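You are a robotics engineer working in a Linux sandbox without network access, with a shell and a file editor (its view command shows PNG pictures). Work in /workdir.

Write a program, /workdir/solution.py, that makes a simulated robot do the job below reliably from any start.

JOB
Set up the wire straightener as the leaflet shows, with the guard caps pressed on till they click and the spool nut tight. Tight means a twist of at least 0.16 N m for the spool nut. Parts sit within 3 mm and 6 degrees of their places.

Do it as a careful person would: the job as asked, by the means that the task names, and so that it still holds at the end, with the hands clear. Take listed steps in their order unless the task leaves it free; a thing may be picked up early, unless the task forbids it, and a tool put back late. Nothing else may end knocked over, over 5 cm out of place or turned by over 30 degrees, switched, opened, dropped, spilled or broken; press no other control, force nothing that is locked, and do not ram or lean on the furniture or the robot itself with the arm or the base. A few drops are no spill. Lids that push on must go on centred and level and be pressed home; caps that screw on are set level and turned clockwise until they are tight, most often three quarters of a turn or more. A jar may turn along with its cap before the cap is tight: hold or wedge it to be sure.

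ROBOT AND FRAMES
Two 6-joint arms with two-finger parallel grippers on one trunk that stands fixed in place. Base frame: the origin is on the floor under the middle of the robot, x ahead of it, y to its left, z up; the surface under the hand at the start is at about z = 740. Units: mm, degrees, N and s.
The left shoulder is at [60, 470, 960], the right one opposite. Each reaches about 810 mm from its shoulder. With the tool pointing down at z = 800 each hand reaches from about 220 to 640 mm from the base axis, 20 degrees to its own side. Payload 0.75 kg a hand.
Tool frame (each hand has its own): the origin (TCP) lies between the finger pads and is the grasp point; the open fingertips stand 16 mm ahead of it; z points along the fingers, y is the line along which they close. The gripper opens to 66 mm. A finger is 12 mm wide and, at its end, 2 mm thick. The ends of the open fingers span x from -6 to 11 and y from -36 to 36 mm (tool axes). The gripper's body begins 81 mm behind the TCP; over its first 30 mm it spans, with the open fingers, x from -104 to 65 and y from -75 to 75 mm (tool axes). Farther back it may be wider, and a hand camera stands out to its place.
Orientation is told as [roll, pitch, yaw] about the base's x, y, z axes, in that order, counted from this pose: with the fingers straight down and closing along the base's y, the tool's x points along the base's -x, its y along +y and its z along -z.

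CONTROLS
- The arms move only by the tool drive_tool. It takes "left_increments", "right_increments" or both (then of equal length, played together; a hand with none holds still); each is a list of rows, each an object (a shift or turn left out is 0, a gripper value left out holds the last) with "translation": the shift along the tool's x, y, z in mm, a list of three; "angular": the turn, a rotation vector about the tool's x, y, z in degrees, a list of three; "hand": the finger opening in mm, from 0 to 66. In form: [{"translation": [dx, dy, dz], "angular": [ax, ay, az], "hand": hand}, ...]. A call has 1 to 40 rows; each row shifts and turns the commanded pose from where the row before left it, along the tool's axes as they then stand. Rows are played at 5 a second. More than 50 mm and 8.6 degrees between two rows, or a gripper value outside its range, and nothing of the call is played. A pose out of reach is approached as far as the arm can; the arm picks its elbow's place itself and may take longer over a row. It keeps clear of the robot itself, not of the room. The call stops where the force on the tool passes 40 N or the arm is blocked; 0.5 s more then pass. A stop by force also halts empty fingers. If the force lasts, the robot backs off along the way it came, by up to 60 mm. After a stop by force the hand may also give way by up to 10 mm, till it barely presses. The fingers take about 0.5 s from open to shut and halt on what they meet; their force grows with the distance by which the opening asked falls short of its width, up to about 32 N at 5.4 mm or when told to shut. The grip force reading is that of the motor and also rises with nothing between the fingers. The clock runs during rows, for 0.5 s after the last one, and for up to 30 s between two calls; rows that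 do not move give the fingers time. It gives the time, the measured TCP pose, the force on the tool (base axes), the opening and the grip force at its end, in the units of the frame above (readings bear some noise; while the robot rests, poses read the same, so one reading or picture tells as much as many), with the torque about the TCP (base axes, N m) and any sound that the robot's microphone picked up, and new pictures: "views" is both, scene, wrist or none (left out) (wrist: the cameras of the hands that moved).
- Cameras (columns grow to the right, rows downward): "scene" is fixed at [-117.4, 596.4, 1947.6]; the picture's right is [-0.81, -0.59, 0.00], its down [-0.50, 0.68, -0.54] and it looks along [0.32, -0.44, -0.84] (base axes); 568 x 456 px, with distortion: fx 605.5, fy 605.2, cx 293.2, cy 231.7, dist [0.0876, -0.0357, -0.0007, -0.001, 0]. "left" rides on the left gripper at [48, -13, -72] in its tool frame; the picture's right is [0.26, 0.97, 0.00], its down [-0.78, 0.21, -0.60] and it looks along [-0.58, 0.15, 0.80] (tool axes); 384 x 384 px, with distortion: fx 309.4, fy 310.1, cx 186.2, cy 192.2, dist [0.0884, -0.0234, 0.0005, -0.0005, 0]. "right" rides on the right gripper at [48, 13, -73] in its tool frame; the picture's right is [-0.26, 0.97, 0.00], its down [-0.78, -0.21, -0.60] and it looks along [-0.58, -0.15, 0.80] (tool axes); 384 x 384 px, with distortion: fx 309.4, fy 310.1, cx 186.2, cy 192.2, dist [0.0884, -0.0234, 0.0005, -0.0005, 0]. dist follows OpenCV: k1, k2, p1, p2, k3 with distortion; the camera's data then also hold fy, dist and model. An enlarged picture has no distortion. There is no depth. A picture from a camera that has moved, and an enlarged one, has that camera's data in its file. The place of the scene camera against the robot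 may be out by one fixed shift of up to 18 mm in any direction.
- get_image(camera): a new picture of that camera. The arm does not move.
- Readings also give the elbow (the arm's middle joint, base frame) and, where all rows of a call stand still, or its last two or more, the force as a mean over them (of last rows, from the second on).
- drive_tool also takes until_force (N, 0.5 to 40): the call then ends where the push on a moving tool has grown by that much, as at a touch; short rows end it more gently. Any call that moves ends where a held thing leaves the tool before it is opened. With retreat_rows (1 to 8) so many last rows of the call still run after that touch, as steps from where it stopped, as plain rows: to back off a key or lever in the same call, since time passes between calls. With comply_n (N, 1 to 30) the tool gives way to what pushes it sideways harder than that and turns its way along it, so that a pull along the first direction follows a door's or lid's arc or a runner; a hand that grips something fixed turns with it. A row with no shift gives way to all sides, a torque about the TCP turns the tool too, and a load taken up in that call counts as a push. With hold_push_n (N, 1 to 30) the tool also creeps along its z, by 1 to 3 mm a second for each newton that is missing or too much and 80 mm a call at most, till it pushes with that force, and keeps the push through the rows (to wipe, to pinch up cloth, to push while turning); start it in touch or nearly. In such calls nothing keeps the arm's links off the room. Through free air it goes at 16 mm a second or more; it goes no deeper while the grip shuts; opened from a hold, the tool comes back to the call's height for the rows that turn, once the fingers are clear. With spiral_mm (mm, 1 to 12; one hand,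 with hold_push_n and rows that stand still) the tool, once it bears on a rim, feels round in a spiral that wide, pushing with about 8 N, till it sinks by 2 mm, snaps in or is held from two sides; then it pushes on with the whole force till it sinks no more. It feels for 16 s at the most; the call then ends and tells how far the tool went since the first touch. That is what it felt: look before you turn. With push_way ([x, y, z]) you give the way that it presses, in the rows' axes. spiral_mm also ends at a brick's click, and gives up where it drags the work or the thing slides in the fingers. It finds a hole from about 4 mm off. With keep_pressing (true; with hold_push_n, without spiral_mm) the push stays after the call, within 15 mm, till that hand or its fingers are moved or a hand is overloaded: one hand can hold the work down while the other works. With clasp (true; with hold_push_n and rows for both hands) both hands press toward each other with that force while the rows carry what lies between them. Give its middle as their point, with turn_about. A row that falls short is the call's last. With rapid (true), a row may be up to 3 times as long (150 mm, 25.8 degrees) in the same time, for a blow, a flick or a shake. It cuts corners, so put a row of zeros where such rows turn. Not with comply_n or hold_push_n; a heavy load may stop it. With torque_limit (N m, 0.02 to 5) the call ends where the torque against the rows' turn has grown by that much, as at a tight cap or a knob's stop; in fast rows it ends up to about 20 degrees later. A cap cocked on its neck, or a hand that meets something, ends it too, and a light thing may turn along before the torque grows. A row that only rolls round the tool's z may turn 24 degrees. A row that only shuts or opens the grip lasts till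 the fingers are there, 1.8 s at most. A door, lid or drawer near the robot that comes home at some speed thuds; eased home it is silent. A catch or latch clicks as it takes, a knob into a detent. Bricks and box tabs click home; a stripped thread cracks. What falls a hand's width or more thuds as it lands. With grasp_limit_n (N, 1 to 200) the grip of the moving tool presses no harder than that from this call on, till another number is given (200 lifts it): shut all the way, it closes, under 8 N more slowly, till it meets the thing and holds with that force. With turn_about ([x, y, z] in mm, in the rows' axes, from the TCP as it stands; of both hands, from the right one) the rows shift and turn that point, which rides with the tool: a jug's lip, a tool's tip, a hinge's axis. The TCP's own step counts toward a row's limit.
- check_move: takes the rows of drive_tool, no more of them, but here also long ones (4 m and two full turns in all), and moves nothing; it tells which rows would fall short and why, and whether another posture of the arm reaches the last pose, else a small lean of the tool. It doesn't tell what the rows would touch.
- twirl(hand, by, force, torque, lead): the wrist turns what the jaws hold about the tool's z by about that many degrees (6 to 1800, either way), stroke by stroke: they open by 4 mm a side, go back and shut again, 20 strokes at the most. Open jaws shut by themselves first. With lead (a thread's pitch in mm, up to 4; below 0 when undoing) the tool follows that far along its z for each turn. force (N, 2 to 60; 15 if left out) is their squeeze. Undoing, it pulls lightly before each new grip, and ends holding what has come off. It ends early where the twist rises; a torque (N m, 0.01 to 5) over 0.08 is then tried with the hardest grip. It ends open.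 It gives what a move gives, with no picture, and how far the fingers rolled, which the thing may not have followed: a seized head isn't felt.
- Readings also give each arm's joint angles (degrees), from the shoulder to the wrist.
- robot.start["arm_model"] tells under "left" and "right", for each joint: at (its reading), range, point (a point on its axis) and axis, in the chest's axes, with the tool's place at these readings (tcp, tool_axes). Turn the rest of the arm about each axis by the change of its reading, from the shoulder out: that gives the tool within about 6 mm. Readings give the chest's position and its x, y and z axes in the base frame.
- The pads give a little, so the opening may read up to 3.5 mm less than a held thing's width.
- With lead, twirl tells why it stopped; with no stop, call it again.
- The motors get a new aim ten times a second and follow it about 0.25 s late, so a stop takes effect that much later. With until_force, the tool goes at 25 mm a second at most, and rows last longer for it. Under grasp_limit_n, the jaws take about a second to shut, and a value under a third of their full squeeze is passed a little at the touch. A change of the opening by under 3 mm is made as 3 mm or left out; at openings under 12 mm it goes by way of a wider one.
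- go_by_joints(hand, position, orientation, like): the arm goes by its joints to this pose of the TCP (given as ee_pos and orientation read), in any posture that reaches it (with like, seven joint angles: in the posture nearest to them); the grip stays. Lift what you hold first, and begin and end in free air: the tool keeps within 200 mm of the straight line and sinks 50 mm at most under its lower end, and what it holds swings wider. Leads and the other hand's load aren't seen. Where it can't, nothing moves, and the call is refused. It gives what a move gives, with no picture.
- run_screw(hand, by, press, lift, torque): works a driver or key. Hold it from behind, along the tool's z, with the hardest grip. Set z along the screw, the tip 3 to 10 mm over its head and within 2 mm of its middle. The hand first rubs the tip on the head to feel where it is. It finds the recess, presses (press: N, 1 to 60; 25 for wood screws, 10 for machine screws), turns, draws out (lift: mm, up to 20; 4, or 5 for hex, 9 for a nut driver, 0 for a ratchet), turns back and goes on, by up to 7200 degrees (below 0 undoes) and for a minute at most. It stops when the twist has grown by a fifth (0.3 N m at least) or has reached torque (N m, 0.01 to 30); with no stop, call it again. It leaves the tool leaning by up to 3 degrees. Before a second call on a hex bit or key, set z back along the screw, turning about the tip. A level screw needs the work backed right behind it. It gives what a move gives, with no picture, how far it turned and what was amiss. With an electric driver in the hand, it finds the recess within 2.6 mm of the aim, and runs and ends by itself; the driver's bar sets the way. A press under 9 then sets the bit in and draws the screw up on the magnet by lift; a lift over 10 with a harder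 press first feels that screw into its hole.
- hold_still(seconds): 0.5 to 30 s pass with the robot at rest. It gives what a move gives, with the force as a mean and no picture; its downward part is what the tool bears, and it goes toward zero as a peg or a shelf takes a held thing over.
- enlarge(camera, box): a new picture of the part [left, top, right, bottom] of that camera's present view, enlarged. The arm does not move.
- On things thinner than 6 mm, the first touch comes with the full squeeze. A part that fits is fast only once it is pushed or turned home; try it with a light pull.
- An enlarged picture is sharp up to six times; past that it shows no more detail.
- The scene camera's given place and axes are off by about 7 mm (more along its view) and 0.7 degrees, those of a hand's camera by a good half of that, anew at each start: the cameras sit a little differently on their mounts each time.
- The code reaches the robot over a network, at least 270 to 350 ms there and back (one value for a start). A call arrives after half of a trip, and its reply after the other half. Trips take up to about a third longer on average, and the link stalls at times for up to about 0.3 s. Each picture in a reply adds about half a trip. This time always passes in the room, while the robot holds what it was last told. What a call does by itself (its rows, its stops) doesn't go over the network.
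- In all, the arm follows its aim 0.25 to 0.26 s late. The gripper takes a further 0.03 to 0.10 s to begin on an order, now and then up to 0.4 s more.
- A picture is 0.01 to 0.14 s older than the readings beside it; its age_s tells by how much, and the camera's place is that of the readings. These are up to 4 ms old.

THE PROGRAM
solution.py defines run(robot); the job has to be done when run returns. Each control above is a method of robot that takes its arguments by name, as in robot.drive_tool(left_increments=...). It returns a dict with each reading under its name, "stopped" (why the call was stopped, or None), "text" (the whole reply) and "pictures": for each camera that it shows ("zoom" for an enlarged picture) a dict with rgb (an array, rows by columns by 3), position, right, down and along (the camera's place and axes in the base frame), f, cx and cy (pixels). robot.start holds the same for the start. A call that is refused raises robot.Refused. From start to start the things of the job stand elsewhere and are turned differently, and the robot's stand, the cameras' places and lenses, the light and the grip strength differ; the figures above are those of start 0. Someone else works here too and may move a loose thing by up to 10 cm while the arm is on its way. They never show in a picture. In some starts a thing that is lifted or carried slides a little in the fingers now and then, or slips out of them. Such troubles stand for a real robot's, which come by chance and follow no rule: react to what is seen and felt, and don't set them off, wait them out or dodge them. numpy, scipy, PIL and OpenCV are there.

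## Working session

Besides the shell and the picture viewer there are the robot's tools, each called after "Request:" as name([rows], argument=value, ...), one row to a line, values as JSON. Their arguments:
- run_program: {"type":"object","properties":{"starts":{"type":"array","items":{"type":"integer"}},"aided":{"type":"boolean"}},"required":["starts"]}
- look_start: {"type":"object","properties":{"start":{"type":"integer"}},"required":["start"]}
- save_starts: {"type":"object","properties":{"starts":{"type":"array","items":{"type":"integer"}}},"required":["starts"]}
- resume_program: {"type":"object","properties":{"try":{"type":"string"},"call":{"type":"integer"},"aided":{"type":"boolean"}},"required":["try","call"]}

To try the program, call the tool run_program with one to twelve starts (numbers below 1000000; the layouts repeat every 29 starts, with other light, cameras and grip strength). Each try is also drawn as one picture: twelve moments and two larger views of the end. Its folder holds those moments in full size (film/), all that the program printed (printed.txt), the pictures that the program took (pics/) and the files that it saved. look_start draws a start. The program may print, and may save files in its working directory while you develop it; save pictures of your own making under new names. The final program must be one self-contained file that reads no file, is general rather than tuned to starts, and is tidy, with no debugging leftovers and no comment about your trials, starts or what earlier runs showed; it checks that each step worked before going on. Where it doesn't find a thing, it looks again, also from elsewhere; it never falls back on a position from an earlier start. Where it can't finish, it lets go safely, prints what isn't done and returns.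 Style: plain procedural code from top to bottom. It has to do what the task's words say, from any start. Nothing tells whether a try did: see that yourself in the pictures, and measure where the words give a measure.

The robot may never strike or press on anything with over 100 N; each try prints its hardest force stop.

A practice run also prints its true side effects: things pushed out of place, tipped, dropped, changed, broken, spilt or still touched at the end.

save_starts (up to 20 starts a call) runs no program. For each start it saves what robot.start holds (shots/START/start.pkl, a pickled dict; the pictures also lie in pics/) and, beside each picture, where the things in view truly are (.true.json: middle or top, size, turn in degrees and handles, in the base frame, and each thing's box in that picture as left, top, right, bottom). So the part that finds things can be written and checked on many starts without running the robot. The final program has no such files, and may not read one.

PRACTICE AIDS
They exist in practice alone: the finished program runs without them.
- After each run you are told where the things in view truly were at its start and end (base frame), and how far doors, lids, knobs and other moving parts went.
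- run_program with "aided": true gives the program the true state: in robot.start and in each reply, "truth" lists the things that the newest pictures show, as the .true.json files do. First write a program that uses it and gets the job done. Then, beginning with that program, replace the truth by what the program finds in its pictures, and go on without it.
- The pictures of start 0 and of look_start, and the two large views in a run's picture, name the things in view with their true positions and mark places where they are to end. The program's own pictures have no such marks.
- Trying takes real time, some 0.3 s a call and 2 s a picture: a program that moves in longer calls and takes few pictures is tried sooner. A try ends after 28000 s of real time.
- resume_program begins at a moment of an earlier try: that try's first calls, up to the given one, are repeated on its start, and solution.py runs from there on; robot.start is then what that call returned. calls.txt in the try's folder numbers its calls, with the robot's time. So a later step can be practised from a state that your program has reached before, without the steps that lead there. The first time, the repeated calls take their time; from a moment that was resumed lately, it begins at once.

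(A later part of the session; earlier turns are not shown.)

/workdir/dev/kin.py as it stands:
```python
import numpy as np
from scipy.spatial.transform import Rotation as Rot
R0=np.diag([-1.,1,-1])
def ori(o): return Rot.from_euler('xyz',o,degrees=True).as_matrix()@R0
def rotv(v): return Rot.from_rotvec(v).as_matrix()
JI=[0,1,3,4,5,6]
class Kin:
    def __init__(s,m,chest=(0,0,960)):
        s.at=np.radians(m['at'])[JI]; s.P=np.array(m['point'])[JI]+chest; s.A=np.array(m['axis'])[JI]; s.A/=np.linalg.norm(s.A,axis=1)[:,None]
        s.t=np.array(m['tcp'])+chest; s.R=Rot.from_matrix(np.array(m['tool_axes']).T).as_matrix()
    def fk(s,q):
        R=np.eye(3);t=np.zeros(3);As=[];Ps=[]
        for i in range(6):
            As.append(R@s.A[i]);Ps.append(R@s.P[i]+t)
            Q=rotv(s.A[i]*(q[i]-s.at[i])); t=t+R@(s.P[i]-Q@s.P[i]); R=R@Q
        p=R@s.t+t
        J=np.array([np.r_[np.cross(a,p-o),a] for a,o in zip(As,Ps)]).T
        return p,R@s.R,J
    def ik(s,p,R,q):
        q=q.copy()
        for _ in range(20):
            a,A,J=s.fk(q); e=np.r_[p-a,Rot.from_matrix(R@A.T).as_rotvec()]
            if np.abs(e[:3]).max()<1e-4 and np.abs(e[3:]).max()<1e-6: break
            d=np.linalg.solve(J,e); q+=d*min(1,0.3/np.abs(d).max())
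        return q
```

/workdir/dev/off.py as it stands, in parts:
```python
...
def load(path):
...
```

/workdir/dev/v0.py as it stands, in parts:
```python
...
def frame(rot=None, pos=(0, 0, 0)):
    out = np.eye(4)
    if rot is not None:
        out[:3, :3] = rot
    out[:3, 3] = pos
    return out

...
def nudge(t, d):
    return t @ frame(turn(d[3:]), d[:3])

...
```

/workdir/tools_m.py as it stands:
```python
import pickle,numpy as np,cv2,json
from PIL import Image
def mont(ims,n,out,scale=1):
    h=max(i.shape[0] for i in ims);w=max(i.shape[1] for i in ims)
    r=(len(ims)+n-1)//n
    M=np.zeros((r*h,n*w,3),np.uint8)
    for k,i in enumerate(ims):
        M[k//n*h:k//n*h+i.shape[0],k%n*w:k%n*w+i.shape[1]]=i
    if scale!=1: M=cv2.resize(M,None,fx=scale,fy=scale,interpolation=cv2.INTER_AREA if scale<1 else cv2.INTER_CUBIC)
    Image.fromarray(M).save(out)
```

View /workdir/tmp/a.png

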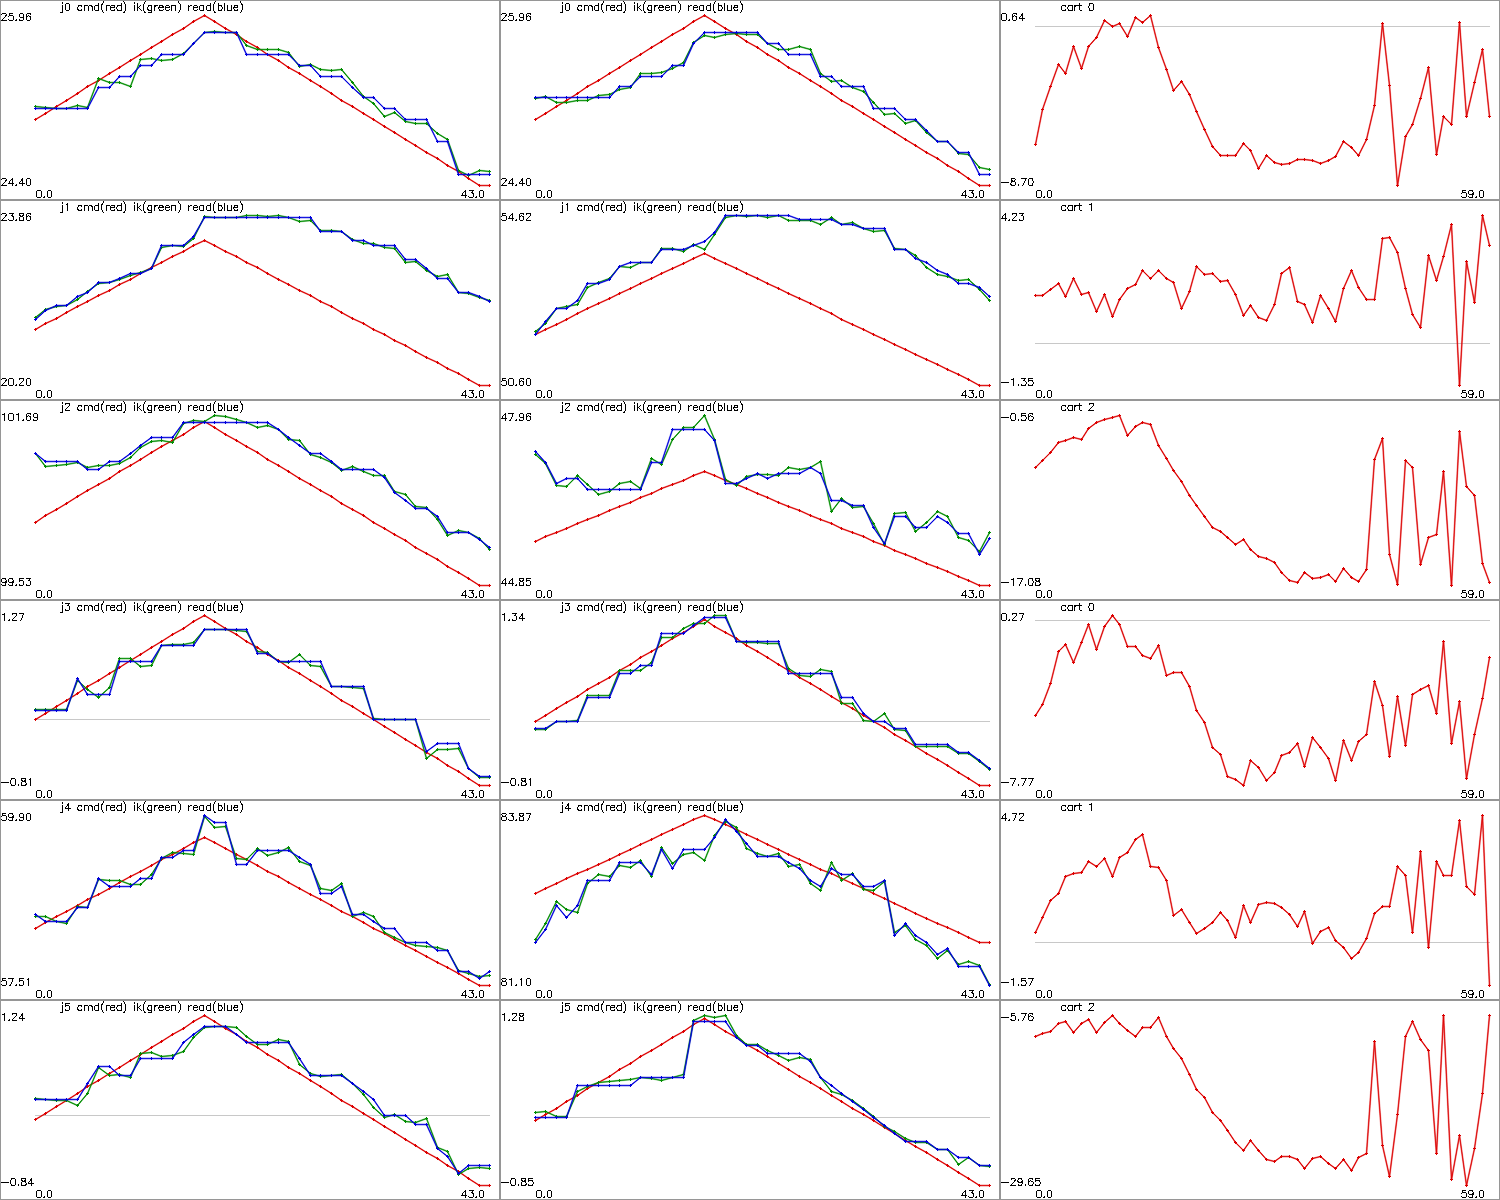

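```bash
cd /workdir && cat > tmp/p.py <<'E'
import sys;sys.path[:0]=['dev','.']
from off import *
ims=[]
for s in (1,8,17,23,25,26):
    L,ps=load(f'runs/007_start{s}')
    sv=[p for p in ps if p['tag']=='survey']
    ims+=[np.uint8(sv[i]['rgb']) for i in ((1,7) if s in(1,8,25,26) else (2,8))]
mont(ims,4,'tmp/a.png')
E
python tmp/p.py
```

```text
(no output)
```

View /workdir/tmp/a.png

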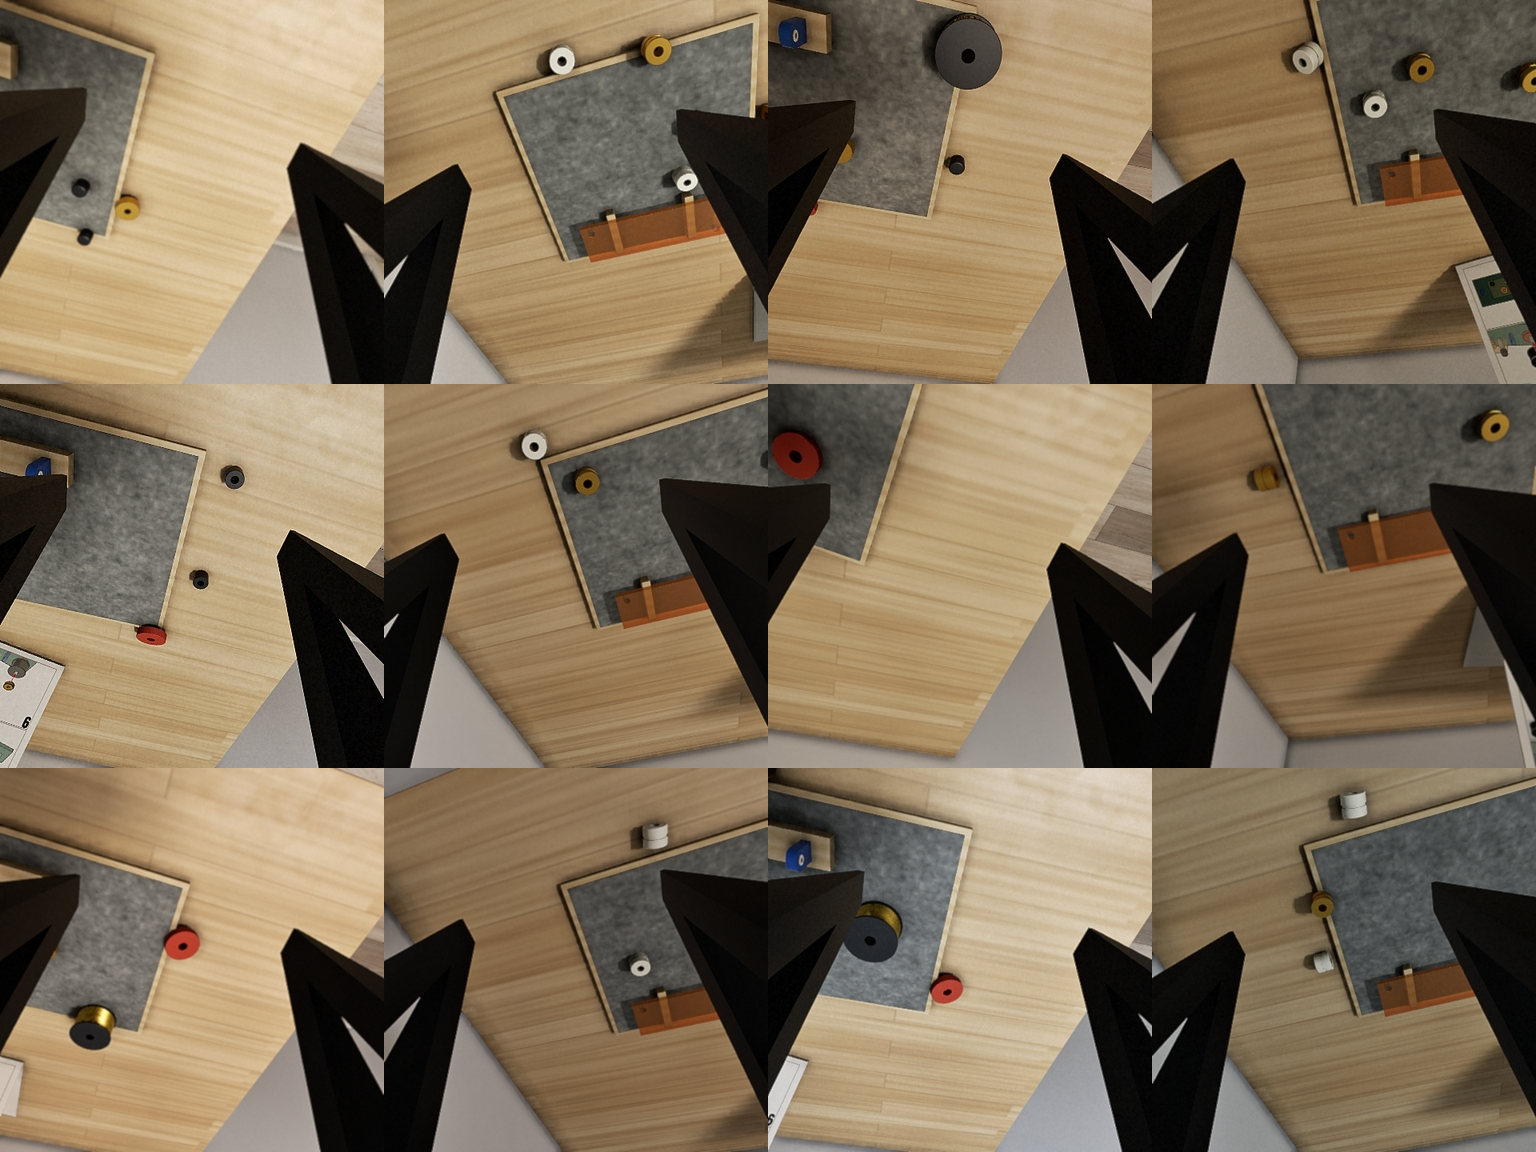

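```bash
cd /workdir && cat > tmp/p.py <<'E'
import sys;sys.path[:0]=['dev','.']
from off import *
from kin import rotv
for s in (0,5):
  d=pickle.load(open(f'shots/{s}/start.pkl','rb'))
  for h in('left','right'):
    m=d['arm_model'][h];K=Kin(m)
    if s==0: print(h,m['range'])
    R=np.eye(3);t=np.zeros(3);o=[]
    for i in range(6):
        o.append(np.r_[R@K.A[i],R@K.P[i]+t]); Q=rotv(K.A[i]*(0-K.at[i])); t=t+R@(K.P[i]-Q@K.P[i]); R=R@Q
    print(np.array(o) if s==0 else np.array(o)[[0,2,4],3:].ravel(),R@K.t+t,(R@K.R).ravel(),d['chest position'])
print(np.array([pickle.load(open(f'shots/{s}/start.pkl','rb'))['chest position'] for s in range(40)]).std(0))
print(d.keys())
E
python tmp/p.py
```

```text
left [[-175.0, 175.0], [-104.0, 70.0], [0.0, 0.0], [2.0, 178.0], [-175.0, 175.0], [-105.0, 126.0], [-175.0, 175.0]]
[[   0.      0.     -1.     60.    470.    912.  ]
 [   0.      1.      0.     60.    470.    960.  ]
 [   0.      1.     -0.    119.6   470.   1259.98]
 [  -0.     -0.     -1.    119.62  470.01 1459.89]
 [   0.      1.      0.    119.56  469.99 1559.95]
 [   0.      0.     -1.    119.58  469.98 1664.67]] [ 119.51  470.01 1759.68] [ 1.  0. -0. -0.  1. -0.  0.  0.  1.] [0.0, 0.1, 960.0]
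right [[-175.0, 175.0], [-104.0, 70.0], [0.0, 0.0], [2.0, 178.0], [-175.0, 175.0], [-105.0, 126.0], [-175.0, 175.0]]
[[   0.      0.      1.     60.   -470.    911.9 ]
 [  -0.      1.      0.     60.   -470.    960.  ]
 [  -0.      1.     -0.    119.58 -469.96 1260.01]
 [   0.     -0.      1.    119.66 -469.98 1459.96]
 [  -0.      1.     -0.    119.59 -470.02 1560.03]
 [   0.      0.      1.    119.68 -469.99 1664.84]] [ 119.58 -469.93 1759.85] [ 1. -0. -0.  0.  1. -0.  0.  0.  1.] [0.0, 0.1, 960.0]
[  60.    470.    912.    119.56  470.03 1259.98  119.56  469.97 1559.97] [ 119.43  470.01 1759.69] [ 1.  0. -0. -0.  1.  0.  0. -0.  1.] [-0.0, 0.2, 960.0]
[  60.   -470.    911.9   119.58 -470.01 1260.04  119.62 -469.97 1560.04] [ 119.59 -470.07 1759.76] [ 1. -0. -0.  0.  1. -0.  0.  0.  1.] [-0.0, 0.2, 960.0]
[0.1  0.11 0.1 ]
dict_keys(['stopped', 'text', 'clock', 'left_ee_pos', 'left_orientation', 'left_wrist_force', 'left_ft_torque', 'left_gripper_width', 'left_finger_force', 'left_joint angles', 'left_elbow', 'right_ee_pos', 'right_orientation', 'right_wrist_force', 'right_ft_torque', 'right_gripper_width', 'right_finger_force', 'right_joint angles', 'right_elbow', 'chest position', 'chest axes', 'pictures', 'arm_model'])
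```

```bash
cd /workdir && cat > tmp/p.py <<'E'
import sys;sys.path[:0]=['dev','.']
from off import *
for s in (1,21,8):
  L=pickle.load(open(f'runs/008_start{s}/log.pkl','rb'))
  for h,sg in(('left',1),('right',-1)):
    K=Kin(L[0][2]['arm_model'][h]); C=frame(ori([0,0,0]),[380,sg*250,900]); R=[]
    for n,k,o in L[3:]:
        if n=='drive_tool':
            for r in k[h+'_increments']: C=nudge(C,np.r_[r['translation'],np.radians(r['angular'])])
        if o['stopped']: break
        q=np.radians(o[h+'_joint angles'])[JI]; R.append(np.degrees([K.ik(C[:3,3],C[:3,:3],q),q]))
    R=np.array(R); d=np.diff(R[:,1],axis=0); lag=(R[:,0]-R[:,1])[1:]
    for a in (0,60,120):
        if len(R)<a+50: continue
        sl=slice(a+43,a+59); big=np.abs(d[sl])>.5
        print(s,h[0],a,' | '.join('%5.2f %5.2f'%(np.median(lag[sl][:,j][d[sl][:,j]<-.5]),np.median(lag[sl][:,j][d[sl][:,j]>.5])) for j in range(6)))
E
python tmp/p.py 2>/dev/null
```

```text
1 l 0 -0.10 -0.03 | -1.90 -0.39 | -0.64  0.14 |  0.00  0.18 | -0.20  0.18 | -0.16  0.23
1 l 60  0.06  0.08 | -2.33 -0.41 | -0.73 -0.50 | -0.01  0.22 | -0.11  0.50 |  0.08  0.22
1 r 0 -0.13  0.06 | -1.85 -0.36 | -0.64  0.16 | -0.37  0.20 | -0.14  0.40 | -0.03  0.29
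1 r 60 -0.05  0.10 | -2.62 -0.59 | -0.15  0.32 | -0.14  0.18 | -0.15 -0.22 | -0.14  0.28
21 l 0 -0.17  0.17 | -1.87 -0.19 | -0.89 -0.16 | -0.12  0.27 | -0.17  0.43 | -0.40  0.04
21 l 60 -0.00  0.12 | -2.50 -0.47 | -0.93 -0.73 | -0.09  0.25 |  0.23  0.37 | -0.33  0.26
21 l 120 -0.10  0.39 | -2.43 -0.12 | -0.64 -0.78 | -0.13  0.18 |  0.34  0.32 | -0.04 -0.08
21 r 0 -0.24  0.09 | -2.07 -0.42 | -0.46 -0.18 | -0.11  0.23 | -0.45  0.18 | -0.06  0.07
21 r 60 -0.28  0.10 | -2.32 -0.35 | -0.66 -0.32 | -0.09  0.44 | -0.38  0.21 | -0.04  0.20
21 r 120 -0.09  0.27 | -2.19 -0.07 | -1.25 -0.85 | -0.12  0.28 |  0.19  0.62 | -0.23  0.14
8 l 0 -0.25  0.09 | -1.89 -0.25 | -0.47 -0.10 | -0.09  0.09 |  0.08  0.35 | -0.32  0.19
8 l 60 -0.24  0.06 | -2.22 -0.54 | -0.58 -0.50 | -0.47  0.19 | -0.65  0.55 | -0.29  0.19
8 l 120 -0.11 -0.03 | -2.59 -0.79 | -0.48 -0.23 | -0.16  0.03 | -0.40 -0.08 | -0.06  0.37
8 r 0 -0.24  0.03 | -1.74 -0.26 | -0.89 -0.21 | -0.17  0.09 | -0.25  0.33 |  0.11  0.10
8 r 60 -0.03  0.04 | -2.71 -0.57 | -0.00  0.22 | -0.34  0.18 | -0.21 -0.03 | -0.25  0.12
8 r 120 -0.10  0.13 | -3.06 -1.08 |  0.32  0.82 |  0.04  0.30 | -0.70 -0.43 | -0.37  0.00
```

```bash
cd /workdir && timeout 500 python dev/cal_fing.py 2>&1 | grep -v "^ \[\|^\[\[" | cut -c1-400 | tail -22; grep -n "text" -c runs/007_start1/calls.txt; python - <<'E'
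import pickle
L=pickle.load(open('runs/007_start1/log.pkl','rb'))
n,k,o=L[2]; print(n,k,[x for x in o if x!='pictures'], {a:b for a,b in o['pictures']['zoom'].items() if a!='rgb'})
print(L[1][2]['text'][-500:])
E
```

```text
{'left': array([[  0.26,  -0.78,  -0.58,  48.28],
       [  0.97,   0.21,   0.15, -12.79],
       [  0.  ,  -0.6 ,   0.8 , -73.74],
       [  0.  ,   0.  ,   0.  ,   1.  ]]), 'right': array([[ -0.26,  -0.78,  -0.58,  48.32],
       [  0.97,  -0.21,  -0.15,  12.92],
       [ -0.  ,  -0.6 ,   0.8 , -72.54],
       [  0.  ,   0.  ,   0.  ,   1.  ]])} [0.26 0.26 0.36]
{'xa': -2.21, 'xb': 7.71, 't': 1.68, 'za': 16.29, 'zb': 16.37, 'y0': -0.02, 'xa2': -16.54, 'xb2': 15.56, 't2': 19.68, 't3': 11.0, 'y2': 3.89} [0.3  0.83 0.92 0.95]
[ 0.24 -0.11 -0.2  -0.    0.05 -0.01] [2.63 2.09 5.12 0.17 0.17 0.25] [ 6.4   5.93 17.7   0.74  0.7   0.99]
1 left [-0.98  2.59  2.8  -0.12 -0.44 -0.15] 0.91
1 right [ 1.22 -2.68  4.19  0.31 -0.27  0.09] 0.88
8 left [-1.64 -1.68 -0.75 -0.17  0.7  -0.99] 0.3
8 right [ 1.15 -0.86 -4.69 -0.1   0.04 -0.17] 0.88
17 left [ 2.43  1.29  5.82  0.04 -0.04  0.29] 0.94
17 right [ 4.91  1.08  2.57 -0.19  0.14 -0.03] 0.9
23 left [ 2.62 -2.33  9.22  0.19  0.04 -0.41] 0.93
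23 right [ 0.83  1.9  -8.76 -0.74  0.21  0.34] 0.89
25 left [-0.4  -1.88  2.88  0.41  0.31 -0.15] 0.89
25 right [ 2.69  1.23 -5.94 -0.38 -0.05 -0.18] 0.91
26 left [-6.32 -2.8   8.06  0.09  0.2  -0.13] 0.86
26 right [ 0.95 -1.68 -5.46  0.18  0.31  0.2 ] 0.91
0
enlarge {'camera': 'left', 'box': [0, 0, 384, 384], 'tag': 'survey'} ['stopped', 'text', '1.03 times; it has an f, cx and cy of its own', 'truth'] {'position': array([ 252.9,  185.8, 1050. ]), 'right': array([-0.2589,  0.9659,  0.0104]), 'down': array([0.7805, 0.2029, 0.5914]), 'along': array([ 0.569 ,  0.1611, -0.8064]), 'f': 318.4, 'cx': 186.2, 'cy': 192.3, 'age_s': 0.031}
3, 48.5]
left_elbow: [110.0, 414.0, 1256.0]
right_ee_pos: [389.9, -233.1, 1024.8]
right_orientation: [-0.6, 0.7, 0.2]
right_wrist_force: [0.0, 0.7, 0.5]
right_ft_torque: [-0.07, -0.04, 0.01]
right_gripper_width: 65.9
right_finger_force: 0.1
right_joint angles: [35.7, 9.9, 0.0, 84.1, 0.0, 87.0, 35.5]
right_elbow: [149.2, -406.1, 1245.1]
left joints allow a turn about the tool's z of: [220.0, -120.0]
chest position: [0.1, -0.1, 960.0]
chest axes: [[1.0, 0.0, 0.0], [0.0, 1.0, 0.0], [0.0, 0.0, 1.0]]
```

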